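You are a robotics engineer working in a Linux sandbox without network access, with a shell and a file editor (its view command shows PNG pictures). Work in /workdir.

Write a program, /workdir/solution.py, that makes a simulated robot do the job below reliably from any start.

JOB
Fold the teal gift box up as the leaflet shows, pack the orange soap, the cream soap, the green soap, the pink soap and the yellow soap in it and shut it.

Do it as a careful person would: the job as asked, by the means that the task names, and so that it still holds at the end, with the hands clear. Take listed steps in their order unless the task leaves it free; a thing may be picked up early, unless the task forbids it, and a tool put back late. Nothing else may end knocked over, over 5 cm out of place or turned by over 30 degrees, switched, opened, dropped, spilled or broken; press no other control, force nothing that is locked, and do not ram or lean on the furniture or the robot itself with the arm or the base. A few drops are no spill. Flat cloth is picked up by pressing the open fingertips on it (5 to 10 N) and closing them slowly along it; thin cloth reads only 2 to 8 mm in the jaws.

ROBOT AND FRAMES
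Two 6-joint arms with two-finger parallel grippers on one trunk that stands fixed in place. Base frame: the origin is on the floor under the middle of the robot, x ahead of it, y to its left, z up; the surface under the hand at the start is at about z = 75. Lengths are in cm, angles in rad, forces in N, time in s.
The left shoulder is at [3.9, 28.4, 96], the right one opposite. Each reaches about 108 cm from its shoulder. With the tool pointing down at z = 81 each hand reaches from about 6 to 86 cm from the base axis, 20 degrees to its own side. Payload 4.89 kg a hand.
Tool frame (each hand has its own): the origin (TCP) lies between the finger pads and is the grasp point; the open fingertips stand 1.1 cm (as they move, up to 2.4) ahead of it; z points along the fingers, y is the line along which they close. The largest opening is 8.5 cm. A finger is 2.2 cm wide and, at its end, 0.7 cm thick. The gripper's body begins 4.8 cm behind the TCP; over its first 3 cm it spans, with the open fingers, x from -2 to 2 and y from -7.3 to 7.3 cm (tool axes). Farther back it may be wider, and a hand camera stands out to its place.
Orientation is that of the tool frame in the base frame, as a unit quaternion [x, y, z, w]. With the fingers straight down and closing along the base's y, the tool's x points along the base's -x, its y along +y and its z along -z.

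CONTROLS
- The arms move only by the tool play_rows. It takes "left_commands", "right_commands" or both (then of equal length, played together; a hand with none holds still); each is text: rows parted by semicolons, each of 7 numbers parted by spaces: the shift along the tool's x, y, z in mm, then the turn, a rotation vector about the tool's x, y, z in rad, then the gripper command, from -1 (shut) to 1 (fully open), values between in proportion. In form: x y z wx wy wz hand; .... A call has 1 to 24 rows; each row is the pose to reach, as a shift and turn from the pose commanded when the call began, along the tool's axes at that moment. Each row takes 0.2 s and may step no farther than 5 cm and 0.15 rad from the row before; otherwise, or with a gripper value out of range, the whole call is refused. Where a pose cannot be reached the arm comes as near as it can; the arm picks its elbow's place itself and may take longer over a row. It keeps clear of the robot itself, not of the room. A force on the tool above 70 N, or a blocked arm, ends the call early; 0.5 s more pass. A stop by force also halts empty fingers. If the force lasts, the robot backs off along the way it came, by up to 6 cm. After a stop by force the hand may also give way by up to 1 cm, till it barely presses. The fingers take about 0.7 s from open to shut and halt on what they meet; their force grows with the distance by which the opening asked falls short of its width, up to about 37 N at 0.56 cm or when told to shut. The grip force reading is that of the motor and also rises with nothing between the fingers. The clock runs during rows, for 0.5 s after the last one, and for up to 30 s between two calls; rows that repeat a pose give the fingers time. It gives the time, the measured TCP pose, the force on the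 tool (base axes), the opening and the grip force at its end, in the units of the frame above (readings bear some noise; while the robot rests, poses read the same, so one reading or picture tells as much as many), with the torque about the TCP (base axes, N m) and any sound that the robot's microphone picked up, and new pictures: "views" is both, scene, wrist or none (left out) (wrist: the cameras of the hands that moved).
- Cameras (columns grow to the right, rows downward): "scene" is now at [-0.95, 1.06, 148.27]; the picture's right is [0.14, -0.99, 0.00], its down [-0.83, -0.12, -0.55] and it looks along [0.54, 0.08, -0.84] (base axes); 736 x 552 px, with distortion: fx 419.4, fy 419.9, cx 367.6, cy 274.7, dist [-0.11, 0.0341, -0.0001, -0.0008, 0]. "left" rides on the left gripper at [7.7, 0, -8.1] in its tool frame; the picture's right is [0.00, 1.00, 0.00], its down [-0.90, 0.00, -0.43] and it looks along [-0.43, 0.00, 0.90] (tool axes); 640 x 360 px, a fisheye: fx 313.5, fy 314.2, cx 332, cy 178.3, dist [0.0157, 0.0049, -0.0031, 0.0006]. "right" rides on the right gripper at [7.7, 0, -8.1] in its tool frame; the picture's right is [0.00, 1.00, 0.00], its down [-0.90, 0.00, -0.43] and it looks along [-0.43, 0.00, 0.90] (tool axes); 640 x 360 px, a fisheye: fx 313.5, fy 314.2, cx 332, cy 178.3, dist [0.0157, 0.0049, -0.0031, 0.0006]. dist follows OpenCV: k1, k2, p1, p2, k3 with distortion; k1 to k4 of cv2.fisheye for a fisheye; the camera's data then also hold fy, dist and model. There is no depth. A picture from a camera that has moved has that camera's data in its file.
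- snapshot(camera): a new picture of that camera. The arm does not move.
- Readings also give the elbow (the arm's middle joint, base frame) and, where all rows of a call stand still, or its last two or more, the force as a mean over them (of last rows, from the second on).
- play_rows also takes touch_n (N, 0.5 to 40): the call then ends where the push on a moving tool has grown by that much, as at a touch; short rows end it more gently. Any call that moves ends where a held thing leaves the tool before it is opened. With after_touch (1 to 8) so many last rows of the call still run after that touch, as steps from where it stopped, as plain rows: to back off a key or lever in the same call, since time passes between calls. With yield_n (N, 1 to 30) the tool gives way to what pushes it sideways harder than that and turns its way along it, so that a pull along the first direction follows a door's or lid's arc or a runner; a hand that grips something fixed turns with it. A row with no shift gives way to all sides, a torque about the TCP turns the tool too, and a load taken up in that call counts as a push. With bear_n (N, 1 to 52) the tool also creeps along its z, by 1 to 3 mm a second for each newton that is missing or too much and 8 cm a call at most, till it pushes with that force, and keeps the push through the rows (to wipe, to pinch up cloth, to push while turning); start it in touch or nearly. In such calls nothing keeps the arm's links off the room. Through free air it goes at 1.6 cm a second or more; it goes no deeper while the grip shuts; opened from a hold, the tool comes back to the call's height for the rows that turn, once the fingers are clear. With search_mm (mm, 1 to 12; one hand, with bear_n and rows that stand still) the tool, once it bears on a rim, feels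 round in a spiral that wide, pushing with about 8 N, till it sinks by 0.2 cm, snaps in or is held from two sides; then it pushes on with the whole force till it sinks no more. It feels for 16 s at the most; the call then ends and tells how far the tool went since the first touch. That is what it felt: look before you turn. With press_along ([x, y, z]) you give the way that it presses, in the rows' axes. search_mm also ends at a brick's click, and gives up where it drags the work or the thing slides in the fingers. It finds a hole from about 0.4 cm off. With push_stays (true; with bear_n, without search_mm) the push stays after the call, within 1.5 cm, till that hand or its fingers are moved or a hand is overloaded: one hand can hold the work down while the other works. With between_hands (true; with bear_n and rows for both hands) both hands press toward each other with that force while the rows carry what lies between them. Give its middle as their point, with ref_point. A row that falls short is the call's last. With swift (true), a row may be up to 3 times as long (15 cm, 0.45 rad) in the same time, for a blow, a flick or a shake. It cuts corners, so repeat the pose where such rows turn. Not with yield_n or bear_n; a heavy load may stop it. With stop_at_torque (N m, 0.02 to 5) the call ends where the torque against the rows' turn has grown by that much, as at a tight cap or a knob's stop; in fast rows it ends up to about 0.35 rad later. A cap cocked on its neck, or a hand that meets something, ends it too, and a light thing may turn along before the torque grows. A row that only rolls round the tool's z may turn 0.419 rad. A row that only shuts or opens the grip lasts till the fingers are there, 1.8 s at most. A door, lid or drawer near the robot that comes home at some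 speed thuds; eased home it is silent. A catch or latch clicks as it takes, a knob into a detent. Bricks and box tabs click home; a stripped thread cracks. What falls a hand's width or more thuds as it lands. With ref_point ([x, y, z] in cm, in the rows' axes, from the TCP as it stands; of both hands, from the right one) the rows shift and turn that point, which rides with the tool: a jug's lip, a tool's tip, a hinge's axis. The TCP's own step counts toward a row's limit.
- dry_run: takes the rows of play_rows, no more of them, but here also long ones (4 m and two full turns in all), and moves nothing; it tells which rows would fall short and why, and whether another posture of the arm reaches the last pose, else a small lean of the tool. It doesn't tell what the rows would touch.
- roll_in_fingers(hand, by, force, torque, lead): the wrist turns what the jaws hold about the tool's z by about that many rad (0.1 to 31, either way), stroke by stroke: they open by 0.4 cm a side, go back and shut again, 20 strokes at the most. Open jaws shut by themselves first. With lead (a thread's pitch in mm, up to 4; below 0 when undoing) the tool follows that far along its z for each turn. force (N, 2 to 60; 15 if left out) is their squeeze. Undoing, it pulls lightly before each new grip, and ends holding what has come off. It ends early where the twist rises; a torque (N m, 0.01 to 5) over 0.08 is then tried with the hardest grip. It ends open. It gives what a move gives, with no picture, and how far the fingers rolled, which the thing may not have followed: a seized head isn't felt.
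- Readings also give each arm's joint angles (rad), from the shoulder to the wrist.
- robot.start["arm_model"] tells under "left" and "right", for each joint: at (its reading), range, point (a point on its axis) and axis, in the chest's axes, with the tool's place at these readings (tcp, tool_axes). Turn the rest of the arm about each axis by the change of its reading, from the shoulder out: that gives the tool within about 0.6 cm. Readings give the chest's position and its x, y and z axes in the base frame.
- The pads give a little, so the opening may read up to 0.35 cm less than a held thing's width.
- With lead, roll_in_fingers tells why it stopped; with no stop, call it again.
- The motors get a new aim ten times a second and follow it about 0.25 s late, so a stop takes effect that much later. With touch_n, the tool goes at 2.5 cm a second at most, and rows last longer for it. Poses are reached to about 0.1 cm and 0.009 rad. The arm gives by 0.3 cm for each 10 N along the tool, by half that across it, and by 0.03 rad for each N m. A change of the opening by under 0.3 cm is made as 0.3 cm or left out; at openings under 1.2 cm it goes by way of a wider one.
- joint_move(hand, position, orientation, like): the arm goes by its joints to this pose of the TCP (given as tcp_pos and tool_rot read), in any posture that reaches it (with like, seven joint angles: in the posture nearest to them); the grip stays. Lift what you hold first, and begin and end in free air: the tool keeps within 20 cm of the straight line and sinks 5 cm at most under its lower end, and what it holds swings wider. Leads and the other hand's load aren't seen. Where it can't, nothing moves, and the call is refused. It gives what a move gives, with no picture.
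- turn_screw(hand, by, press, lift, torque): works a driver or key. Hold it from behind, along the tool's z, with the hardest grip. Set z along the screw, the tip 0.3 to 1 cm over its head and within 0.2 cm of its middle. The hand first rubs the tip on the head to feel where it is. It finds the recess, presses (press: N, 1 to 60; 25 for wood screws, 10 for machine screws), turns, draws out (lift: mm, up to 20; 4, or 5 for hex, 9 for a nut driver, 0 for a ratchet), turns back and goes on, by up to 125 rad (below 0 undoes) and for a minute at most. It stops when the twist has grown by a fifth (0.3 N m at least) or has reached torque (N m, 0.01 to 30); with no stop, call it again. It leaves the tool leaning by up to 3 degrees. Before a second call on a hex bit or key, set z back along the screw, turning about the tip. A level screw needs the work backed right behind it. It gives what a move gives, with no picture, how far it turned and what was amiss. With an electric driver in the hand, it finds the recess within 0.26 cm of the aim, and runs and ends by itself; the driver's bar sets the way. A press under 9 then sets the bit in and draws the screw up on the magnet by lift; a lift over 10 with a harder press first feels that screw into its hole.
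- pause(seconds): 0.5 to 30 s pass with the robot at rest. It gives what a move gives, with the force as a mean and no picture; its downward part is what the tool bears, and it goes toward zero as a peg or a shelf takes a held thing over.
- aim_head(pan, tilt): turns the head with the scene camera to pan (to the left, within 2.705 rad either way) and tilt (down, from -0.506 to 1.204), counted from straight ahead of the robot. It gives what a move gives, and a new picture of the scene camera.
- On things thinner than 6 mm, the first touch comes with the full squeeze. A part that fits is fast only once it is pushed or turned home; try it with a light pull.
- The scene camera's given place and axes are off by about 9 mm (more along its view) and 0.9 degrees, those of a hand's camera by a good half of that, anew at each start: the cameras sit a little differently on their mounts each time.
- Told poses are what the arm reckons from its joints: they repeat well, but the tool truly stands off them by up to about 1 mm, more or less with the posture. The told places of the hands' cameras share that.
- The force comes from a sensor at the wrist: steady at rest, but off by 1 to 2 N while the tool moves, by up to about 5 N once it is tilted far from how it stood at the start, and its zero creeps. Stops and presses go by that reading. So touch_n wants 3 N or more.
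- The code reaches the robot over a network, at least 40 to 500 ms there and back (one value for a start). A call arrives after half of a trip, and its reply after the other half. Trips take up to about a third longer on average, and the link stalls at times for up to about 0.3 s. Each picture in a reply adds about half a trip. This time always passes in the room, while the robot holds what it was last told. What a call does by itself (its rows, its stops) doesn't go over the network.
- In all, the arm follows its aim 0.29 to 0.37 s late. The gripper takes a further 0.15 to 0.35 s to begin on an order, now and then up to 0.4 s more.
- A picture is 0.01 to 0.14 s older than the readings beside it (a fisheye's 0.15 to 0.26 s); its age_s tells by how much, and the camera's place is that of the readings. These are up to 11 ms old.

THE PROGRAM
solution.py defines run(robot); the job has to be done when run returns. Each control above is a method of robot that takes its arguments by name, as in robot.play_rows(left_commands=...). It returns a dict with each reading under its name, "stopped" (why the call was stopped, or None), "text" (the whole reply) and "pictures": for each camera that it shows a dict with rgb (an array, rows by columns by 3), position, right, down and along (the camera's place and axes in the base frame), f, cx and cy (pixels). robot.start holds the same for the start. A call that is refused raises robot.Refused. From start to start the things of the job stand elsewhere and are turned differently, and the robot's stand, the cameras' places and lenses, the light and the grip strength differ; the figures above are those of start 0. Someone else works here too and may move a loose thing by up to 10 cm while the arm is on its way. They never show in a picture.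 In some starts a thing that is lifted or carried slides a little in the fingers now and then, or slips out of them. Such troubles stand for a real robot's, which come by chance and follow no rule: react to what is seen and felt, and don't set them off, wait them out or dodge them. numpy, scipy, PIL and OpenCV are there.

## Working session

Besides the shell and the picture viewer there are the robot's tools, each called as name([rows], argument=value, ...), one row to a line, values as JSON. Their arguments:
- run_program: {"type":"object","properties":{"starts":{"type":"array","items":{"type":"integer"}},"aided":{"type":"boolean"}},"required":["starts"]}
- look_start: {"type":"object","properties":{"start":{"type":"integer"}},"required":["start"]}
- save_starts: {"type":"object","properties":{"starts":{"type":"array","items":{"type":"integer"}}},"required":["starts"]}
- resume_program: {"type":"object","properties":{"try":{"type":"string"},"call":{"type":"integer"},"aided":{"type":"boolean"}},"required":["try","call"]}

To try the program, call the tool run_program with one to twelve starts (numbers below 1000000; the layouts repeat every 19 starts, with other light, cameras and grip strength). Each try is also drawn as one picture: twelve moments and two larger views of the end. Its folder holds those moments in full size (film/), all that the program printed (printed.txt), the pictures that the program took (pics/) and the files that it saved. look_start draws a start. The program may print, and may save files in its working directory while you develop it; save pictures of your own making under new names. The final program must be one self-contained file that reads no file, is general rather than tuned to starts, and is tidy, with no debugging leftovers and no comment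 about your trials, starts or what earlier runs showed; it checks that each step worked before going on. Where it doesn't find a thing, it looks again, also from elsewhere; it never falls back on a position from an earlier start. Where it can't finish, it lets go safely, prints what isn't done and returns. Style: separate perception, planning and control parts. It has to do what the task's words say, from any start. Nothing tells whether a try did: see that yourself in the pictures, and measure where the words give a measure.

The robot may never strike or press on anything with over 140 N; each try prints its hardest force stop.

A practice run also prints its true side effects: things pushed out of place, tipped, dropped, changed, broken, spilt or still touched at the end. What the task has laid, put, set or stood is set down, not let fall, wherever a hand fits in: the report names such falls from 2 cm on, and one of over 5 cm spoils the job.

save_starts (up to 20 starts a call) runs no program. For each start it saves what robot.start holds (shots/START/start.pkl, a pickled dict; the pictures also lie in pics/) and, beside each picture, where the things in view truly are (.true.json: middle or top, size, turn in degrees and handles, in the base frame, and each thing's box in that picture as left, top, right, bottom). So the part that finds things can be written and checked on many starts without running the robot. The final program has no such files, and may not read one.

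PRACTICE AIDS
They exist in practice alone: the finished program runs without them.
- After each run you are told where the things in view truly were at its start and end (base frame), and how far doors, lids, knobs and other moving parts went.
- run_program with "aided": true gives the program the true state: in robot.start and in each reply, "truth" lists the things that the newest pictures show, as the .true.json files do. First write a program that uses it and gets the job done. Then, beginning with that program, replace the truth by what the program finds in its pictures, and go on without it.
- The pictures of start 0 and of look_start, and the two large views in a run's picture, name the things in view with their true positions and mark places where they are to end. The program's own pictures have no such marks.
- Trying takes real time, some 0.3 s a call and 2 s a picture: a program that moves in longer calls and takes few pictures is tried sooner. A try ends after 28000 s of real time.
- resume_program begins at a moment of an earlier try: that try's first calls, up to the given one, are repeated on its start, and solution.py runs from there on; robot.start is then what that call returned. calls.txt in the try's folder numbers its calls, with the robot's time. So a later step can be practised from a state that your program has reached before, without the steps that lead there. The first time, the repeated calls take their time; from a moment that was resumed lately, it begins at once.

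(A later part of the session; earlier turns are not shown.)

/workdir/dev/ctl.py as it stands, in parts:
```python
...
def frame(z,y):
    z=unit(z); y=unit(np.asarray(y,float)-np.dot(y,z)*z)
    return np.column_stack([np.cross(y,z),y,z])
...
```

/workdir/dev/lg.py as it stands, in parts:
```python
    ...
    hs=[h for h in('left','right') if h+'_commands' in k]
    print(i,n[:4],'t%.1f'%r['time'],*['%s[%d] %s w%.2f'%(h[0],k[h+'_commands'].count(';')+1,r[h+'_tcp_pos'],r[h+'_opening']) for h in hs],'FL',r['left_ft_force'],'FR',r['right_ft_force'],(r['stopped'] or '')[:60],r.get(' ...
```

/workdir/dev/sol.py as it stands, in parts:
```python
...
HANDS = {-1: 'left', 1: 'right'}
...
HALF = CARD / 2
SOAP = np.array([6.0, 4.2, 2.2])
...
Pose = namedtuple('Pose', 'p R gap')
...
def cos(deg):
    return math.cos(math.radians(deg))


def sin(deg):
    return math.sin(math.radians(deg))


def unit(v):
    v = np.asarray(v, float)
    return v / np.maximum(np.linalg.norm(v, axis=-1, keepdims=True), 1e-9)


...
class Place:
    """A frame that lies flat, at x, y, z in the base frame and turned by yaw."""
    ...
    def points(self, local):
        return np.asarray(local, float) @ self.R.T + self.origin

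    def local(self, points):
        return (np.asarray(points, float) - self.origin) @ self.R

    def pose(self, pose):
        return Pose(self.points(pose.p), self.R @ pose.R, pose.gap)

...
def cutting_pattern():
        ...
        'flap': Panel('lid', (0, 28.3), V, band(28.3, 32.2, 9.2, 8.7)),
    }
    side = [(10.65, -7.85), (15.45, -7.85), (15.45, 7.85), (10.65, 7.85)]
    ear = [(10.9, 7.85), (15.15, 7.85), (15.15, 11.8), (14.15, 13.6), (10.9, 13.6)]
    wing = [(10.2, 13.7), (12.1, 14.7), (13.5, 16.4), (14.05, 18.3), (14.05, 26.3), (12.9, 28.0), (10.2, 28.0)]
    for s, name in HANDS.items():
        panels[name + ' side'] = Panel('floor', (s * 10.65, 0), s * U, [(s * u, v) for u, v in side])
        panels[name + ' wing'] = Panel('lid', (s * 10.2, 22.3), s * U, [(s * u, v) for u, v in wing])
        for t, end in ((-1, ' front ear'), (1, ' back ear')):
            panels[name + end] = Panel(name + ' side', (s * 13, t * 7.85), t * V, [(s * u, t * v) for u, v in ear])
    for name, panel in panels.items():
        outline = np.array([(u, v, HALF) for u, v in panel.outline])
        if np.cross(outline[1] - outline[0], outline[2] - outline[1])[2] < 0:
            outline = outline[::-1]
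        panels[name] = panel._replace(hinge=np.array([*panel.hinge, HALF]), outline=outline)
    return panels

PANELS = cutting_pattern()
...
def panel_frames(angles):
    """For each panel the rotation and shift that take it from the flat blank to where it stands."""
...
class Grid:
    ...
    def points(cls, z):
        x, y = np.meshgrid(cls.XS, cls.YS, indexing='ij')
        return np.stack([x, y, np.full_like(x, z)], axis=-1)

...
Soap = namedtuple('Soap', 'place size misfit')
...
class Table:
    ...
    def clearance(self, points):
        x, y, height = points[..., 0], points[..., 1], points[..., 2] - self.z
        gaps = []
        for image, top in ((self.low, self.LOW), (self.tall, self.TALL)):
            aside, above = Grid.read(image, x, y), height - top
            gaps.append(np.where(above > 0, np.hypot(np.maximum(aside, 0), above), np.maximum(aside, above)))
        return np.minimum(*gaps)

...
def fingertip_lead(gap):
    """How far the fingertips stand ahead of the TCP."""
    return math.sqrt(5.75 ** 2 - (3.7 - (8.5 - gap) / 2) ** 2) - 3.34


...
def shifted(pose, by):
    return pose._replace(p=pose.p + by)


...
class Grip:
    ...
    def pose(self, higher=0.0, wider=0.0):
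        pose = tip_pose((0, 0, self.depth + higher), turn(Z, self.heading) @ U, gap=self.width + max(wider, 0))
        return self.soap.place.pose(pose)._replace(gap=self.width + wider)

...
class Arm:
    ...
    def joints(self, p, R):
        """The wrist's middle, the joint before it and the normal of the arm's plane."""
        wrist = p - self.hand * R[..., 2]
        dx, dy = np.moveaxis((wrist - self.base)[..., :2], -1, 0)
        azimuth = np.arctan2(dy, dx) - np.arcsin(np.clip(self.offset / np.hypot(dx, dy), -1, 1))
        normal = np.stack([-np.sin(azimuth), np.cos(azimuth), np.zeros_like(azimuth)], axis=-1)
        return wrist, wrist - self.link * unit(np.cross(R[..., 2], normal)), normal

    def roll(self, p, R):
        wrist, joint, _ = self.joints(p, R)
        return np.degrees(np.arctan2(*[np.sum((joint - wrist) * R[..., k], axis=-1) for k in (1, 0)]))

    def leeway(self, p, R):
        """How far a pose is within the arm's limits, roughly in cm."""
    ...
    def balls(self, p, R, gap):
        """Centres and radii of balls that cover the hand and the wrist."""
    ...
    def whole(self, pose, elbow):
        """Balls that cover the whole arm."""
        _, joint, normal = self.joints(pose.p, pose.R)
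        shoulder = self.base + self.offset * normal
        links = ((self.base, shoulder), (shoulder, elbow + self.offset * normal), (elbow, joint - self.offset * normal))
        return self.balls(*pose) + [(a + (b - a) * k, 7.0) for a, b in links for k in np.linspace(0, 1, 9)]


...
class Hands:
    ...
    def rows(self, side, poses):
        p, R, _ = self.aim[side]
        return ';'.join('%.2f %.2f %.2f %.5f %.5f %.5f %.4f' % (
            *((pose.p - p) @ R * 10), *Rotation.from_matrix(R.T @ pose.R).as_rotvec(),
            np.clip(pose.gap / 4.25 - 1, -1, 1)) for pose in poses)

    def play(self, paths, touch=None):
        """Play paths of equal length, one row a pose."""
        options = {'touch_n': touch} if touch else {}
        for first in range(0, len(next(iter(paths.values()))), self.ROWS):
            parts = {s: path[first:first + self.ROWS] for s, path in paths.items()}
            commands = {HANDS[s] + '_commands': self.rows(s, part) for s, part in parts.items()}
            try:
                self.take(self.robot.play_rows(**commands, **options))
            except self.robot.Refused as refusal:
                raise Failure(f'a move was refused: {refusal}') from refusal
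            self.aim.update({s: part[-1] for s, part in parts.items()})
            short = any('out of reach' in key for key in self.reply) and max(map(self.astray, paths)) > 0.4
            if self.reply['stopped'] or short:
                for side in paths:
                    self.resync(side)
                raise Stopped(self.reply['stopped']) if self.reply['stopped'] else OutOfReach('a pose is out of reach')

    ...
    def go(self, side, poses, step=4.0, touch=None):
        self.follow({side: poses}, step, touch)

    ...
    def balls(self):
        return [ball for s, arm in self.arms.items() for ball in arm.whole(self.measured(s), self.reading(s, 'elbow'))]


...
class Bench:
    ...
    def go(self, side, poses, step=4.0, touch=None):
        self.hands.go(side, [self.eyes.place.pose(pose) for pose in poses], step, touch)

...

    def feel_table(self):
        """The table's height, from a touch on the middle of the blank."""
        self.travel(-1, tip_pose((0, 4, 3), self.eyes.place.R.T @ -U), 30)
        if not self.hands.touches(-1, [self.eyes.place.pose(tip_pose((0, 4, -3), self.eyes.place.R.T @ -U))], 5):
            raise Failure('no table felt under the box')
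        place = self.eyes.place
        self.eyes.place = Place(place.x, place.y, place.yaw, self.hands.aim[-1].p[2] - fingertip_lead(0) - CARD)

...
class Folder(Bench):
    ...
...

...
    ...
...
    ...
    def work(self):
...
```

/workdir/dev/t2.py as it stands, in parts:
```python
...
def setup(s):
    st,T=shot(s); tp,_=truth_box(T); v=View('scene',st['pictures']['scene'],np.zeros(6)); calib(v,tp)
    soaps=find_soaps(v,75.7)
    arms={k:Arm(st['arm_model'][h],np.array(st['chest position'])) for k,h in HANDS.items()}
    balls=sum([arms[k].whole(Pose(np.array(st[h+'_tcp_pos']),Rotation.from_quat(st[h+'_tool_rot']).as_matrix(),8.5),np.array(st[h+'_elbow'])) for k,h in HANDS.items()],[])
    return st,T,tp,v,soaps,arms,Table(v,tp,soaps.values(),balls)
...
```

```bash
        self.go(1, [astride_front(-7.4, 4.4, 0)] * 4, 0.15)
        self.travel(1, rest)
        self.assume(wall_top=90.0, inner_wall=90.0)
        self.unsettle(('front wall', 30, 100))
        self.look(1)
        if self.angle('front wall') < 83 or 'click' not in self.hands.heard:
            self.unsettle(('front wall', 0, 100), ('wall top', 'inner wall', 0, 95))
            raise Failure('the front wall is not locked')

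    def lid_worker(self):
        """The hand that has the better reach behind the lid."""
        layout = self.layout
        return max(HANDS, key=lambda s: min(layout.margin(layout.square(), back_stage(s)).max(), 2.5) + 0.1 * s)

    def raise_back(self):
        """Fold the back wall up, and lay the lid down again for the work on its wings and flap."""
        side = self.lid_worker()
        self.make_room(back_stage(side), wing_stage(-1), wing_stage(1))
        rest = tip_pose((side * 9, 20, 24), side * U, gap=4.5)
        self.travel(side, rest)
        self.look(side)
        self.hold(-side, -side * 3, 0, (-side, -0.3, 0), 22, -3 * V)
        if self.angle('back wall') < 20:
            self.unsettle(('back wall', 0, 70), ('lid', 0, 30), ('flap', 0, 60))
            self.lift_edge(side, FLAPS[side])
            self.go(side, FLAPS[side].wedge(), 0.7)
            self.go(side, [BACKS[side].at_face(a, np.interp(a, [2, 12], [23.2, 22])) for a in np.arange(2, 96, 4)], 1.5)
            self.go(side, BACKS[side].arc(94, 30, 22) + [BACKS[side].at_face(30, 28)], 2.5)
            self.travel(side, rest, 24)
            self.look(side)
        if self.angle('back wall') < 20:
            raise Failure('the back wall does not stay up')
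        self.unsettle(('back wall', 0, 50), ('lid', -10, 20), ('flap', 0, 60))
        self.go(side, [holding(side * 3, 16, side * U, 20, 18), holding(side * 3, 16, side * U, 20, 10)])
        self.go(side, [holding(side * 3, 22, side * U, 20, 1.2)] * 2, 1.5)
        self.press(side, holding(side * 3, 22, side * U, 20, CARD - 1.3), (0, 0, 0))
        self.hands.wait(5)
        self.go(side, [holding(side * 3, 20, side * U, 20, 7)], 1.0)
        self.travel(side, resting(side, 14))
        self.travel(-side, resting(-side, 8))
        self.look(side)

    def hold_lid(self, side, u, v, away, lean, push):
        """Press the lid flat; the tray may then tip up a little by the back wall's spring."""
        self.hold(side, u, v, away, lean, push)
        self.assume(lid=0.0, floor=0.1, back_wall=0.1)
        self.unsettle(('floor', 'back wall', 0.1, 30))
        self.look(-side)

    def release_lid(self, side, v):
        self.unsettle(('back wall', 0.1, 45))
        self.assume(floor=0.0, lid=0.1)
        self.hands.go(side, [shifted(self.hands.aim[side], Z * 7)], 1.0)
        self.travel(side, resting(side, v))
        self.look(side)

    def fold_wings(self):
        for side in HANDS:
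            name = HANDS[side] + ' wing'
            if self.angle(name) < 34:
                self.make_room(wing_stage(side), wing_stage(1), back_stage(self.lid_worker()))
                self.travel(side, resting(side, 20))
                self.hold_lid(-side, -side * 3, 22, -side * U, 20, -side * 5 * U)
                self.fold(side, [(name, 0, 100)], WINGS[side], resting(side, 20), 100, 0.5, 42)
                self.release_lid(-side, 14)

    def fold_flap(self):
        side = self.lid_worker()
        self.make_room(back_stage(side))
        rest = tip_pose((side * 7, 28, 15), side * U, gap=4.5)
        self.travel(side, rest)
        self.hold_lid(-side, -side * 4, 20, -side * U - V, 25, -5 * V)
        self.fold(side, [('flap', 0, 115)], FLAPS[side], rest, 150, 6, 71)
        self.release_lid(-side, 4)

    def stand_lid(self):
        """Raise the back wall again and break the crease of the lid."""
        side = self.lid_worker()
        self.travel(-side, on_front_wall(-side, -7.9, 10))
        self.look(-side)
        self.stand_on_wall(-side)
        self.unsettle(('back wall', 10, 75), ('lid', 0.1, 45))
        path = tilting_lid(side, max(3.0, self.angle('back wall') - 4), 112)
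        self.travel(side, shifted(path[0], V * 2.5), 18)
        self.go(side, path + path[-1:] * 8, 1.5)
        self.go(side, tilting_lid(side, 34, 112)[::-1], 2.0)
        self.go(side, [shifted(self.pose(side), V * 2 + Z * 10)])
        self.travel(side, resting(side, 6, 24), 26)
        self.travel(-side, resting(-side, -2, 18))
        self.look(side, -side)
        if self.angle('back wall') < 28:
            raise Failure('the back wall does not stay up')


class Packer(Bench):
    """Takes the soaps to the box with the right hand."""
    CARRY = 6.4

    def __init__(self, robot):
        super().__init__(robot)
        self.packed = {}

    def in_box(self, soap):
        u, v, _ = self.eyes.place.local(soap.place.origin)
        return abs(u) < 12 and abs(v) < 10

    def blocks(self, colour):
        """What the fingers have to keep clear of."""
        place = self.eyes.place
        walls = [(Place(*place.points((*middle, 0))[:2], place.yaw, place.z), size) for middle, size in TRAY_WALLS]
        return walls + [(soap.place, soap.size) for other, soap in self.soaps.items() if other != colour]

    def cross(self, goal, height):
        """Travel round the raised lid."""
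        place = self.eyes.place
        start, end = place.local(self.hands.aim[1].p), place.local(goal.p)
        if (start[0] < 19) != (end[0] < 19) and max(start[1], end[1]) > 0:
            via = place.points((21, min(start[1], end[1], 0), 0)) * (1, 1, 0) + Z * max(place.z + height, min(self.hands.aim[1].p[2], goal.p[2]))
            self.hands.travel(1, (goal if end[0] < 19 else self.hands.aim[1])._replace(p=via, gap=goal.gap), via[2])
        self.hands.travel(1, goal, place.z + height)

    def sight(self, colour, camera='right'):
        """The soap in a new picture, or None; the other soaps in view are noted too."""
        view, z = self.eyes.view(camera), self.eyes.place.z
        for other, known in self.soaps.items():
            fits = find_soap(view, other, known.place.z, slack=0.1) if other != colour else []
            if fits and np.linalg.norm(fits[0].place.origin - known.place.origin) < 14:
                self.soaps[other] = fits[0]
        fits = [fit for fit in find_soap(view, colour, z + 0.4, STANCES, 0.3 if camera == 'right' else 0.05)
                if self.table.support(fit.place.origin) > -2]
        if fits and colour in self.soaps:
            fits = [fit for fit in fits if np.linalg.norm(fit.place.origin - self.soaps[colour].place.origin) < 45]
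        return fits[0] if fits else None

    def search(self, colour):
        """Look for a soap from higher up, and from elsewhere."""
        place = self.eyes.place
        board = np.median([soap.place.origin for soap in self.soaps.values()], axis=0)
        last = self.soaps[colour].place.origin if colour in self.soaps else board
        for point in (last, place.points((2, 0, 0)), place.points((22, 0, 0)), board):
            self.cross(tip_pose((point[0] - 3, point[1], place.z + 26), -U, gap=8.0), 26)
            if soap := self.sight(colour):
                return soap
        self.park(1)
        if soap := self.sight(colour, 'scene'):
            return soap
        raise Failure(f'the {colour} soap is not in sight')

    def approach(self, colour):
        """Bring the open hand over the soap, till two looks agree on where it lies.  Gives the grip and its spot."""
        soap = self.soaps.get(colour) or self.search(colour)
        free = [spot for spot in SPOTS if spot not in self.packed.values()]
        for looks in range(8):
            self.soaps[colour] = soap
            grip, spot = choose_grip(soap, free, self.blocks(colour), self.hands.arms[1], self.table)
            self.cross(grip.pose(6.0 if self.in_box(soap) else 4.5, 1.6), 8 if looks else 11)
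            seen = self.sight(colour)
            if seen and np.linalg.norm((seen.place.origin - soap.place.origin)[:2]) < 0.3 and (seen.size == soap.size).all():
                self.soaps[colour] = seen
                return Grip(seen, grip.heading + round((soap.place.yaw - seen.place.yaw) / 180) * 180), spot
            soap = seen or self.search(colour)
        raise Failure(f'the {colour} soap does not keep still')

    def pick(self, grip):
        wider = 1.6 if grip.room(self.blocks(None)) > 0 or not self.in_box(grip.soap) else 1.0
        self.hands.go(1, [grip.pose(grip.soap.size[2] - grip.depth + 0.8, wider)], 2.0)
        higher = 0.0
        if self.hands.touches(1, [grip.pose(0, wider)], 6):
            higher = self.hands.aim[1].p[2] - grip.pose(0, wider).p[2] + 0.4
            if higher > 1.2:
                raise Failure('something is in the way of the fingers')
        self.hands.go(1, [grip.pose(higher, -0.4)])
        if abs(self.hands.measured(1).gap - grip.width + 0.05) > 0.25:
            self.hands.go(1, [grip.pose(higher, wider)])
            raise Failure('missed the soap')
        self.hands.go(1, [shifted(self.hands.aim[1], Z * (self.eyes.place.z + self.CARRY - grip.soap.place.z))], 1.5)

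    def holds(self, grip):
        return self.hands.measured(1).gap > grip.width - 0.3

    def set_down(self, grip, by):
        """Lower the soap till it touches, within 1.5 cm of the given way down, and let go."""
        self.hands.go(1, [shifted(self.hands.aim[1], -Z * max(0, by - 1.5))], 1.5)
        self.hands.touches(1, [shifted(self.hands.aim[1], -Z * 2.5)], 3.5, 0.3)
        opened = shifted(self.hands.aim[1], Z * 0.1)._replace(gap=grip.width + 0.8)
        self.hands.go(1, [opened] * 6)
        self.hands.go(1, [shifted(opened, Z * 8)], 2.0)

    def put(self, colour, grip, spot):
        """Carry the soap to its spot, see how it sits in the fingers, and set it down there."""
        place = self.eyes.place
        pose = tip_pose((spot.x, spot.y, self.CARRY + grip.depth), -V, gap=grip.width)._replace(gap=grip.width - 0.4)
        self.cross(place.pose(pose), self.CARRY)
        fits = find_soap(self.eyes.view('right'), colour, place.z + self.CARRY, slack=0.3)
        if not self.holds(grip):
            raise Failure(f'the {colour} soap slipped out')
        bottom = self.CARRY
        if fits:
            _, v, bottom = place.local(fits[0].place.origin)
            if abs(v - spot.y) > 0.3:
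                self.go(1, [shifted(pose, V * np.clip(spot.y - v, -2.5, 2.5))], 1.0)
        self.set_down(grip, min(bottom, self.CARRY) - CARD)

    def lay_flat(self, colour, grip, home):
        """Set a soap that stood on a narrow face down at a slant, so that it lies back on its broad face."""
        pose = tip_pose(home + Z * (self.CARRY + grip.depth), -U, gap=grip.width)._replace(gap=grip.width - 0.4)
        self.cross(pose, self.CARRY)
        self.hands.go(1, [pose._replace(R=turn(V, 45) @ pose.R)])
        self.set_down(grip, self.CARRY - 1)
        self.soaps[colour] = Soap(Place(*home[:2], 0, home[2]), SOAP, 0.0)

    def pack(self, colour):
        """Pack one soap; one that slips or lands badly is taken up again."""
        home = self.soaps[colour].place.origin if colour in self.soaps else None
        for _ in range(6):
            grip, spot = self.approach(colour)
            flat = grip.soap.size[2] == SOAP[2]
            if not flat:
                grip = min((Grip(grip.soap, h) for h in (90, -90)),
                           key=lambda g: abs(self.hands.arms[1].roll(*g.pose()[:2])))
            try:
                self.pick(grip)
                if not flat:
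                    self.lay_flat(colour, grip, grip.soap.place.origin if home is None else home)
                    continue
                self.put(colour, grip, spot)
            except Failure as failure:
                print('Trying again:', failure)
                if self.holds(grip) and self.hands.aim[1].gap < grip.width:
                    self.set_down(grip, 0)
                self.hands.travel(1, shifted(self.hands.aim[1], Z * 8)._replace(gap=8.0), 0)
                self.soaps[colour] = self.sight(colour) or self.search(colour)
                continue
            if self.lies_in(colour, spot):
                self.packed[colour] = spot
                return
        raise Failure(f'the {colour} soap is not in the box')

    def lies_in(self, colour, spot):
        """Look whether the soap lies flat in its spot."""
        place = self.eyes.place
        self.travel(1, tip_pose((spot.x / 2 + 2, -3, 14), -V, gap=7.5))
        self.look(1)
        self.soaps[colour] = Soap(Place(*place.points(spot.origin)[:2], place.yaw + spot.yaw, place.z + CARD), SOAP, 0.0)
        soap = self.soaps[colour] = self.sight(colour) or self.search(colour)
        u, v, z = self.eyes.place.local(soap.place.origin)
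        return soap.size[2] == SOAP[2] and z < 1.2 and abs(u - spot.x) < 1.0 and abs(v - spot.y) < 1.1

    def pack_soaps(self):
        if not self.packed:
            self.make_room(SHUT_STAGE)
        self.clear_hand(-1)
        for colour in SOAP_COLOURS:
            if colour not in self.packed:
                self.pack(colour)


class Job(Folder, Packer):
    """Shuts the box, and strings the steps together."""

    def at_corners(self, steps):
        self.hands.follow({s: [self.eyes.place.pose(at_corner(s, *step)) for step in steps] for s in HANDS})

    def tuck_wings(self):
        """Raise the lid, squeeze its wings in and lower it till they stand within the sides."""
        start = min(55, self.angle('back wall') + self.angle('lid'))
        self.go(1, [tip_pose((21, 0, 18), -V, gap=4.5), tip_pose((20, 22, 17), -V, gap=4.5),
                    at_corner(1, start, 0, 5, 1), at_corner(1, start, 0, 4)])
        self.go(1, [at_corner(1, a, 0) for a in np.linspace(start, 90, 9)], 2.0)
        self.go(-1, [tip_pose((-18, 14, 22), -V, gap=4.5), at_corner(-1, 90, 0, 3, 5), at_corner(-1, 90, 0, 2),
                     at_corner(-1, 90, 0)])
        self.at_corners([(a, 0) for a in range(93, 121, 3)])
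        self.at_corners([(120 + fold / 25, fold) for fold in range(5, 96, 5)])
        self.at_corners([(a, 95) for a in np.linspace(126, 155, 14)])
        self.hands.wait(2)
        self.at_corners([(155, fold) for fold in range(90, -1, -5)])
        self.go(-1, [at_corner(-1, 155, 0, 1), at_corner(-1, 155, 0, 2, 4), tip_pose((-12, -12, 17), -V, gap=5),
                     on_front_wall(-1, -12, 12), on_front_wall(-1, -12, 12)], 3.0)

    def tuck_flap(self):
        """The left fingers guide the flap behind the front wall while the right hand presses the lid home."""
        self.go(-1, [on_front_wall(-1, -11, 6)])
        self.stand_on_wall(-1)
        self.go(1, [at_corner(1, a, 0) for a in np.linspace(157, 169, 12)])
        self.go(-1, [on_front_wall(-1, v, z) for v, z in ((-8.5, 5.6), (-10, 7), (-12, 12))], 1.0)
        self.go(1, [at_corner(1, a, 0) for a in np.linspace(171, 185, 14)])
        self.hands.wait(14)
        self.go(1, [at_corner(1, 185, 0, 0, 2)], 0.5)

    def shut(self):
        self.travel(-1, resting(-1, -2, 20), 20)
        self.travel(1, resting(1, -2, 20), 20)
        self.unsettle(('back wall', 10, 75), ('lid', 0.1, 45))
        self.look(-1, 1)
        self.unsettle(('back wall', 10, 92), ('lid', 0.1, 96))
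        self.tuck_wings()
        self.assume(back_wall=88.0, left_wing=88.0, right_wing=88.0)
        self.unsettle(('lid', 20, 90))
        self.look(-1)
        self.tuck_flap()
        self.travel(1, resting(1, -6, 16), 16)
        self.travel(-1, resting(-1, -10, 16), 16)
        self.assume(back_wall=90.0, flap=90.0)
        self.unsettle(('lid', 20, 96), ('left wing', 30, 92), ('right wing', 30, 92), ('flap', 30, 92))
        self.look(-1, 1)
        if self.angle('lid') + self.angle('back wall') < 175:
            raise Failure('the lid is not shut')

    def work(self):
        steps = [('find the box and the soaps', self.survey), ('fold the sides', self.fold_sides),
                 ('turn the ears in', self.fold_ears), ('lock the front wall', self.roll_front),
                 ('raise the back wall', self.raise_back), ('fold the wings', self.fold_wings),
                 ('fold the flap', self.fold_flap), ('stand the lid up', self.stand_lid),
                 ('pack the soaps', self.pack_soaps), ('shut the lid', self.shut)]
        for done, (_, step) in enumerate(steps):
            try:
                self.persist(step)
            except Failure as failure:
                print(f'Stopped, as {failure}. Not done:', ', '.join(what for what, _ in steps[done:]))
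                return
        print('The box is folded, packed and shut.')


def run(robot):
    Job(robot).work()
E
python3 - <<'E'
p='/workdir/src/d_planning.py'; s=open(p).read()
s=s.replace('''    def way(self, start, goal, side):''','''    def carrier(self, sides, start, goal):
        """Of the side walls that stand, the one at which a hand has most room to slide the box."""
        return max(sides, key=lambda s: min(self.margin_at(start, slide_stage(s)), self.margin_at(goal, slide_stage(s)),
                                            self.AMPLE) + 0.1 * s)

    def way(self, start, goal, side):''')
s=s.replace("room = self.margin(self.nodes, Stage([(side, on_side_wall(side, 3.0, 2.0))], FOOTING))","room = self.margin(self.nodes, slide_stage(side))")
s=s.replace('''def side_stage(s):''','''def slide_stage(s):
    return Stage([(s, on_side_wall(s, 3.0, 2.0)), (s, on_side_wall(s, 11.0, 2.0))], FOOTING)


def side_stage(s):''')
open(p,'w').write(s)
p='/workdir/src/c_things.py'; s=open(p).read()
s=s.replace('''# Ranges of log''','''# A soap's length, width and height as it lies on each of its faces.
STANCES = (SOAP, SOAP[[0, 2, 1]], SOAP[[1, 2, 0]])

# Ranges of log''')
open(p,'w').write(s)
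E
cd dev; python3 build.py; cat t2.py
```

```text
from vis import *
import sol
ims=[]
def calib(v,tp):
    # scene mount from the true blank pose
    p=fit_box([v],search_box(v,75.,FLAT),FLAT,(2,1,.5,.3),calibrate=['scene']).place
    from scipy.optimize import least_squares
    pts=COARSE_RIM.points; px=v.project(p.points(pts))
    def f(m): v.mount[:]=m; return np.concatenate([(v.project(tp.points(pts))-px).ravel()/.7,m/np.array([.9]*3+[.016]*3)])
    v.mount[:]=least_squares(f,np.zeros(6)).x
def setup(s):
    st,T=shot(s); tp,_=truth_box(T); v=View('scene',st['pictures']['scene'],np.zeros(6)); calib(v,tp)
    soaps=find_soaps(v,75.7)
    arms={k:Arm(st['arm_model'][h],np.array(st['chest position'])) for k,h in HANDS.items()}
    balls=sum([arms[k].whole(Pose(np.array(st[h+'_tcp_pos']),Rotation.from_quat(st[h+'_tool_rot']).as_matrix(),8.5),np.array(st[h+'_elbow'])) for k,h in HANDS.items()],[])
    return st,T,tp,v,soaps,arms,Table(v,tp,soaps.values(),balls)
if __name__=='__main__':
  for s in range(19):
    t=time.time(); st,T,tp,v,soaps,arms,tb=setup(s); TT={t['name']:t for t in T}
    print(s,' '.join('%s %.1f/%.0f/%.2f'%(c[0],np.hypot(*(f.place.origin[:2]-TT[c+' soap']['centre'][:2])),wrap(f.place.yaw-TT[c+' soap']['yaw'],180),f.misfit) for c,f in soaps.items()),'t %.1f'%(time.time()-t))
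    px=v.project(Grid.points(75.)).astype(np.float32); im=cv2.remap(st['pictures']['scene']['rgb'],px[...,0],px[...,1],1).copy()
    im[abs(tb.tall)<.6]=(255,0,0); im[abs(tb.low)<.6]=(255,255,0); im[abs(tb.edge)<.4]=(0,0,255)
    im[tb.tall<0]//=2
    im=np.ascontiguousarray(im[::-1,::-1]); cv2.putText(im,str(s),(150,20),0,.7,(255,255,255),2); ims.append(im)
  sheet(ims,4); print(vars(arms[1]),vars(arms[-1]))
```

```bash
cd /workdir/dev; cat > mock.py <<'E'
"""Kinematic dry run of the whole program: reach, clearances, time."""
from t2 import *
import inspect, collections
def elbow(arm,p,R):
    w,j,n=arm.joints(p,R); j=j-arm.offset*n; d=j-arm.base; d=d-n*(d@n); L=min(np.linalg.norm(d),arm.upper+arm.fore-.01); e=unit(d); up=np.cross(e,n); up*=np.sign(up[2])
    a=(arm.upper**2-arm.fore**2+L*L)/(2*L); return arm.base+e*a+up*math.sqrt(max(arm.upper**2-a*a,0))
def handpts(g):
    L=fingertip_lead(g); P=[]
    for s in(-1,1):
        for x in(-1.1,1.1):
            for y,z in((g/2,L),(g/2+.7,L),(g/2,L-1),(g/2+.9,L-1),(g/2,L-2),(g/2+1.1,L-2),(g/2+1.5,L-3.5),(g/2+2,L-5)): P.append((x,s*y,z))
        for x in(-2,2):
            for z in(-4.8,-6.3,-7.8): P.append((x,s*(3.8+g*.41),z))
    for z in(-9,-12,-15,-18):
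        for a in range(0,360,45): P.append((4*cos(a),4*sin(a),z))
    for x in(6,9.5):
        for y in(-2,2):
            for z in(-7.5,-11): P.append((x,y,z))
    return np.array(P)
def card_dist(pts,angles):
    best=(9,'')
    for (n,pan),(R,t) in zip(PANELS.items(),panel_frames(angles).values()):
        q=(pts-t)@R; inward=unit(np.cross(Z,np.roll(pan.outline,-1,0)-pan.outline))
        out=np.maximum(-(q@inward.T-np.sum(pan.outline*inward,1)).min(1),0); d=np.hypot(out,q[:,2]-HALF).min()-HALF
        best=min(best,(d,n))
    return best
class Fake:
    class Refused(Exception): pass
    def __init__(s,seed):
        s.start,s.T,s.tp,v,s.soaps,s.arms,s.tb=setup(seed); s.t=0; s.n=0; s.pics=0; s.notes={}; s.grip={}
        s.pose={k:Pose(np.array(s.start[h+'_tcp_pos']),Rotation.from_quat(s.start[h+'_tool_rot']).as_matrix(),8.5) for k,h in HANDS.items()}
    def where(s):
        f=[x.function for x in inspect.stack(0) if x.filename.endswith('sol.py') and x.function not in('play','follow','go','persist','work','run','<listcomp>')]
        return '<'.join(dict.fromkeys(f))
    def note(s,kind,val,w,extra=''):
        k=(w,kind)
        if k not in s.notes or val<s.notes[k][0]: s.notes[k]=(val,extra)
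    def reply(s):
        r={'stopped':None,'time':s.t}
        for k,h in HANDS.items():
            p,R,g=s.pose[k]; r.update({h+'_tcp_pos':p,h+'_tool_rot':Rotation.from_matrix(R).as_quat(),h+'_opening':max(g,s.grip.get(k,.2)),h+'_ft_force':np.zeros(3),h+'_elbow':elbow(s.arms[k],p,R)})
        r['heard']='click'; return r
    def pause(s,seconds): s.t+=seconds+.3; s.n+=1; return s.reply()
    def play_rows(s,touch_n=None,**cmd):
        w=s.where(); rows={k:np.array([list(map(float,r.split())) for r in cmd[h+'_commands'].split(';')]) for k,h in HANDS.items() if h+'_commands' in cmd}
        base=dict(s.pose); N=len(next(iter(rows.values()))); assert N<=24
        for i in range(N):
            for k,r in rows.items():
                a=s.pose[k]; b=Pose(base[k].p+base[k].R@r[i,:3]/10,base[k].R@Rotation.from_rotvec(r[i,3:6]).as_matrix(),(r[i,6]+1)*4.25)
                assert np.linalg.norm(a.p-b.p)<5 and Rotation.from_matrix(a.R.T@b.R).magnitude()<.15; s.pose[k]=b
                lw=s.arms[k].leeway(b.p,b.R)
                if lw<-.6: s.note('reach '+HANDS[k],lw,w,'roll %.0f'%s.arms[k].roll(b.p,b.R))
                c=min(s.tb.clearance(c)-rad for c,rad in s.arms[k].balls(*b))
                if c<0 and 'pack' not in w: s.note('things '+HANDS[k],c,w)
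                if s.job.eyes.place and 'travel' in w.split('<')[0]:
                    pts=np.vstack([s.job.eyes.place.local(a.p+(b.p-a.p)*f+handpts(b.gap)@b.R.T) for f in(.25,.5,.75,1)])
                    d,n=card_dist(pts,s.job.eyes.angles)
                    if d<1.0 and not(i<1 and 'FIRST' not in s.notes): s.note('card '+HANDS[k],d,w,n+' row %d/%d'%(i+1,N))
            A,B=[s.arms[k].whole(s.pose[k],elbow(s.arms[k],*s.pose[k][:2])) for k in HANDS]
            d=np.linalg.norm(np.array([c for c,_ in A])[:,None]-np.array([c for c,_ in B]),axis=-1)-np.array([r for _,r in A])[:,None]-np.array([r for _,r in B])
            if d.min()<0: s.note('arms',d.min(),w,'%d %d row %d/%d'%(*np.unravel_index(d.argmin(),d.shape),i+1,N))
        s.t+=N*.2+.8; s.n+=1; return s.reply()
RES={('side',0,115):86,('front ear',-44,-1):-13,('front ear',-44,125):76,('back ear',-44,125):92,('front wall',30,100):90,('back wall',0,70):43,('back wall',0,50):20,('back wall',.1,45):20,('back wall',10,75):43,
 ('lid',0,30):3,('lid',-10,20):1,('lid',.1,45):10,('lid',20,90):63,('lid',20,96):92,('flap',0,60):22,('flap',0,115):79,('wing',0,100):49,('floor',.1,30):3,('wing',30,92):88,('flap',30,92):88}
def main(seed):
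    F=Fake(seed); job=F.job=Job(F); E=job.eyes; log=[]
    def look(cams,*scans,reach=1):
        F.t+=.6*len(cams); F.pics+=len(cams)
        for *names,lo,hi in scans: E.angles={**E.angles,**dict.fromkeys(names,RES[(names[0].replace('left ','').replace('right ',''),lo,hi)])}
    def view(c): F.t+=.6; F.pics+=1; return c
    E.look=look; E.view=view; E.calibrate=lambda v:True; E.find_blank=lambda:setattr(E,'place',F.tp)
    sol.find_soaps=lambda v,z:dict(F.soaps); sol.Table=lambda *a:F.tb; truth=dict(F.soaps)
    def fs(view,colour,z,sizes=None,slack=0): return [] if z>78 else [truth[colour]]
    sol.find_soap=fs
    def force(side):
        w=F.where().split('<')[0]; return Z*30 if w=='press' else Z*5 if w=='stand_on_wall' else inspect.stack(0)[1].frame.f_locals['crease'].out*15+Z*3
    job.force=force
    def touches(side,poses,f,step=.5):
        w=F.where().split('<')[0]; H=job.hands
        if w=='feel_table': H.go(side,[shifted(poses[0],Z*3.3)],step); return True
        if w=='set_down':
            H.go(side,[shifted(poses[0],Z)],step); L=inspect.stack(0)[2].frame.f_locals; sp=L['spot']; F.grip={}
            truth[L['colour']]=Soap(Place(*E.place.points(sp.origin)[:2],E.place.yaw+sp.yaw,75.3),SOAP,0); return True
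        H.go(side,poses,step); g=inspect.stack(0)[1].frame.f_locals['grip']; F.grip={1:g.width}; log.append('w%.0f'%g.width); return False
    job.hands.touches=touches
    for n in('slide','drag'):
        def wrapf(f,n):
            def g(*a): log.append('%s:%s%s(%d %d %d)'%(F.where().split('<')[-1],n,a[:-1],a[-1].x,a[-1].y,a[-1].yaw)); return f(*a)
            return g
        setattr(job,n,wrapf(getattr(job,n),n))
    job.work(); print(seed,'t %.0f calls %d pics %d worker %d'%(F.t,F.n,F.pics,job.lid_worker()),*log)
    for (w,k),(v,e) in F.notes.items(): print('   ',k,'%.1f'%v,w,e)
for s in sys.argv[1:]: main(int(s))
E
time python3 mock.py 0 4
```

```text
The box is folded, packed and shut.
0 t 878 calls 321 pics 73 worker 1 fold_sides:slide(-1,)(43 19 -100) roll_front:slide(1,)(51 13 -90) raise_back:slide(1,)(34 15 -95) fold_wings:slide(1,)(36 18 -90) fold_flap:slide(1,)(34 15 -95) pack_soaps:slide(1,)(45 21 -105) w4 w4 w6 w4 w6
    arms -1.5 fold<fold_side<fold_sides 9 10 row 15/15
    card right -0.1 travel<raise_back lid row 3/15
    card right -0.1 travel<shut lid row 2/5
The box is folded, packed and shut.
4 t 947 calls 340 pics 78 worker 1 fold_sides:drag()(37 19 -92) fold_sides:slide(-1,)(37 48 -90) fold_ears:slide(1,)(37 46 -95) fold_ears:slide(1,)(42 19 -110) roll_front:slide(-1,)(52 7 -90) raise_back:slide(-1,)(39 24 -105) fold_wings:slide(1,)(37 40 -90) fold_flap:slide(1,)(39 24 -105) pack_soaps:slide(1,)(46 30 -110) w4 w4 w4 w6 w6
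    things right -4.4 travel<rise<survey 
    things right -1.8 travel<hold<hold_floor<fold_side<fold_sides 
    arms -0.4 fold<fold_side<fold_sides 10 9 row 15/15
    arms -1.4 travel<clear_hand<slide<make_room<fold_ears 2 8 row 18/19
    arms -4.2 travel<slide<make_room<fold_ears 2 9 row 2/5
    arms -5.9 slide<make_room<fold_ears 2 9 row 2/6
    arms -2.9 travel<hold_floor<fold_ears 2 8 row 1/3
    arms -6.1 travel<fold_ear<fold_ears 23 10 row 1/5
    arms -5.9 fold_ear<fold_ears 22 10 row 11/19
    things right -2.0 travel<clear_hand<slide<make_room<raise_back 
    things right -1.5 travel<raise_back 
    reach right -1.3 raise_back roll 51
    reach right -0.9 travel<raise_back roll 51
    card right -0.1 travel<raise_back lid row 3/15
    arms -4.5 slide<make_room<fold_wings 1 9 row 9/20
    arms -5.3 slide<make_room<fold_flap 1 9 row 10/24
    arms -3.0 travel<cross<put<pack<pack_soaps 2 9 row 13/14
    arms -3.1 set_down<put<pack<pack_soaps 2 9 row 4/4
    arms -1.7 travel<lies_in<pack<pack_soaps 2 9 row 1/4
    card right -0.1 travel<shut lid row 2/5
real	1m21.114s
user	1m9.098s
sys	0m12.216s
```

```bash
cd /workdir/dev; export OMP_NUM_THREADS=1; seq 0 18 | xargs -P2 -I{} sh -c 'python3 mock.py {} > /tmp/mock{}.txt 2>&1'; for i in $(seq 0 18); do grep -v "^The box is\|lid row 3/1[0-9]\|travel<shut lid row\|fold<fold_side<fold_sides" /tmp/mock$i.txt | sed 's/fold_//g; s/make_room<//; s/slide//g'; done
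```

```text
0 t 878 calls 321 pics 73 worker 1 sides:(-1,)(43 19 -100) roll_front:(1,)(51 13 -90) raise_back:(1,)(34 15 -95) wings:(1,)(36 18 -90) flap:(1,)(34 15 -95) pack_soaps:(1,)(45 21 -105) w4 w4 w6 w4 w6
1 t 818 calls 296 pics 67 worker -1 sides:(1,)(52 6 -80) raise_back:(1,)(40 0 -80) pack_soaps:(1,)(46 12 -100) w4 w6 w4 w6 w4
2 t 873 calls 321 pics 75 worker -1 sides:(1,)(46 15 -90) ears:(1,)(46 18 -90) roll_front:(-1,)(51 12 -90) raise_back:(-1,)(34 16 -95) wings:(-1,)(34 9 -80) flap:(-1,)(34 16 -95) pack_soaps:(1,)(40 16 -95) w4 w4 w6 w4 w6
3 t 877 calls 324 pics 74 worker -1 sides:drag()(38 13 -82) sides:(-1,)(39 18 -90) ears:(1,)(48 12 -70) raise_back:(1,)(31 19 -105) wings:(1,)(31 13 -75) flap:(1,)(30 10 -90) pack_soaps:(1,)(46 24 -110) w4 w4 w6 w4 w6
    things right -4.9 travel<rise<survey 
    things left -2.9 tuck_wings<shut 
4 t 843 calls 307 pics 71 worker 1 sides:(-1,)(43 9 -90) roll_front:(1,)(52 7 -90) raise_back:(1,)(39 9 -95) wings:(1,)(39 1 -85) pack_soaps:(1,)(45 4 -90) w4 w4 w4 w6 w6
    things right -4.4 travel<rise<survey 
5 t 848 calls 309 pics 70 worker -1 sides:drag()(43 22 -8) sides:(1,)(52 21 -90) raise_back:(1,)(42 12 -90) wings:(1,)(42 24 -105) pack_soaps:(1,)(48 22 -110) w4 w4 w4 w6 w6
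    arms -0.8 travel<hold_floor<side<sides 9 10 row 20/21
    arms -0.8 travel<hold<hold_floor<side<sides 9 10 row 1/5
    arms -1.0 roll_front 23 9 row 3/10
    arms -4.0 travel<stand_lid 26 9 row 14/14
    arms -3.2 stand_lid 26 9 row 1/24
6 t 824 calls 300 pics 67 worker -1 ears:(1,)(49 16 -80) raise_back:(1,)(33 15 -90) pack_soaps:(1,)(40 16 -95) w4 w4 w6 w4 w6
7 t 853 calls 309 pics 69 worker 1 ears:(1,)(40 3 -90) roll_front:(-1,)(49 -7 -80) raise_back:(-1,)(30 1 -80) pack_soaps:(1,)(36 4 -90) w4 w4 w6 w4 w6
8 t 810 calls 296 pics 67 worker -1 sides:(1,)(49 18 -90) raise_back:(1,)(34 13 -85) pack_soaps:(1,)(40 16 -95) w4 w4 w4 w6 w6
    arms -0.5 roll_front 10 9 row 7/24
9 t 856 calls 312 pics 71 worker 1 ears:(1,)(42 9 -90) ears:(1,)(40 10 -95) roll_front:(1,)(49 9 -75) raise_back:(-1,)(31 7 -80) pack_soaps:(-1,)(37 12 -90) w4 w4 w6 w4 w6
    card right -0.1 travel<raise_back lid row 5/15
10 t 933 calls 345 pics 79 worker -1 sides:(1,)(48 19 -90) ears:(-1,)(46 12 -80) ears:(-1,)(48 19 -90) roll_front:(-1,)(51 15 -75) raise_back:(1,)(37 19 -100) wings:(1,)(39 9 -70) wings:(-1,)(40 10 -70) flap:(1,)(37 19 -100) pack_soaps:(1,)(45 22 -100) w4 w4 w6 w4 w6
    things left -0.1 fold<wings 
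    things left -4.7 tuck_wings<shut 
11 t 830 calls 303 pics 69 worker -1 sides:(1,)(49 24 -90) raise_back:(1,)(39 19 -95) wings:(1,)(46 18 -95) pack_soaps:(1,)(46 28 -110) w4 w4 w6 w4 w6
    arms -4.9 roll_front 23 9 row 3/10
    arms -0.1 travel<roll_front 10 8 row 1/5
    arms -1.0 travel<stand_lid 27 9 row 14/14
    arms -0.2 stand_lid 27 9 row 1/24
    arms -1.5 travel<cross<put<pack<pack_soaps 2 9 row 8/9
    arms -1.6 set_down<put<pack<pack_soaps 2 9 row 4/4
    arms -0.5 travel<lies_in<pack<pack_soaps 2 9 row 1/4
12 t 827 calls 303 pics 68 worker -1 sides:drag()(49 17 -109) sides:(-1,)(52 21 -80) raise_back:(1,)(39 13 -85) pack_soaps:(1,)(48 24 -110) w4 w4 w6 w4 w6
    things right -2.1 travel<rise<survey 
13 t 846 calls 308 pics 69 worker -1 ears:(1,)(49 12 -85) raise_back:(1,)(36 9 -80) wings:(1,)(37 19 -95) pack_soaps:(1,)(46 24 -110) w4 w4 w4 w6 w6
    arms -0.7 travel<stand_lid 25 9 row 14/14
    arms -0.3 stand_lid 25 9 row 1/24
14 t 815 calls 297 pics 67 worker 1 sides:(1,)(49 6 -85) raise_back:(1,)(34 4 -80) pack_soaps:(1,)(40 4 -90) w4 w4 w6 w4 w6
    things right -2.0 travel<rise<survey 
15 t 876 calls 323 pics 73 worker -1 ears:(-1,)(48 16 -80) roll_front:(-1,)(51 18 -90) raise_back:(-1,)(37 24 -105) wings:(1,)(34 19 -75) flap:(1,)(34 19 -100) pack_soaps:(1,)(48 27 -110) w4 w4 w6 w4 w6
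    arms -0.5 roll_front 10 9 row 7/24
    arms -2.4 travel<stand_lid 25 9 row 14/14
    arms -2.0 stand_lid 25 9 row 1/24
    things left -2.7 tuck_wings<shut 
16 t 842 calls 308 pics 69 worker -1 ears:(-1,)(49 13 -90) raise_back:(-1,)(30 16 -90) wings:(1,)(39 19 -95) pack_soaps:(1,)(46 25 -110) w4 w4 w6 w4 w6
    things right -1.1 travel<rise<survey 
    arms -0.5 travel<stand_lid 26 9 row 14/14
17 t 878 calls 322 pics 73 worker -1 ears:(1,)(46 15 -85) roll_front:(1,)(51 15 -90) raise_back:(1,)(34 19 -105) wings:(1,)(30 19 -90) flap:(1,)(30 18 -105) pack_soaps:(1,)(46 22 -110) w4 w4 w6 w4 w6
    arms -0.0 roll_front 10 9 row 7/24
    arms -3.0 travel<stand_lid 25 9 row 14/14
    arms -2.6 stand_lid 25 9 row 1/24
    things left -2.0 tuck_wings<shut 
18 t 894 calls 329 pics 75 worker 1 ears:(-1,)(43 9 -80) ears:(-1,)(48 15 -90) roll_front:(-1,)(48 13 -70) raise_back:(1,)(33 15 -90) wings:(1,)(31 10 -70) flap:(1,)(30 15 -100) pack_soaps:(1,)(43 19 -100) w4 w4 w6 w4 w6
    things left -2.6 tuck_wings<shut 
```

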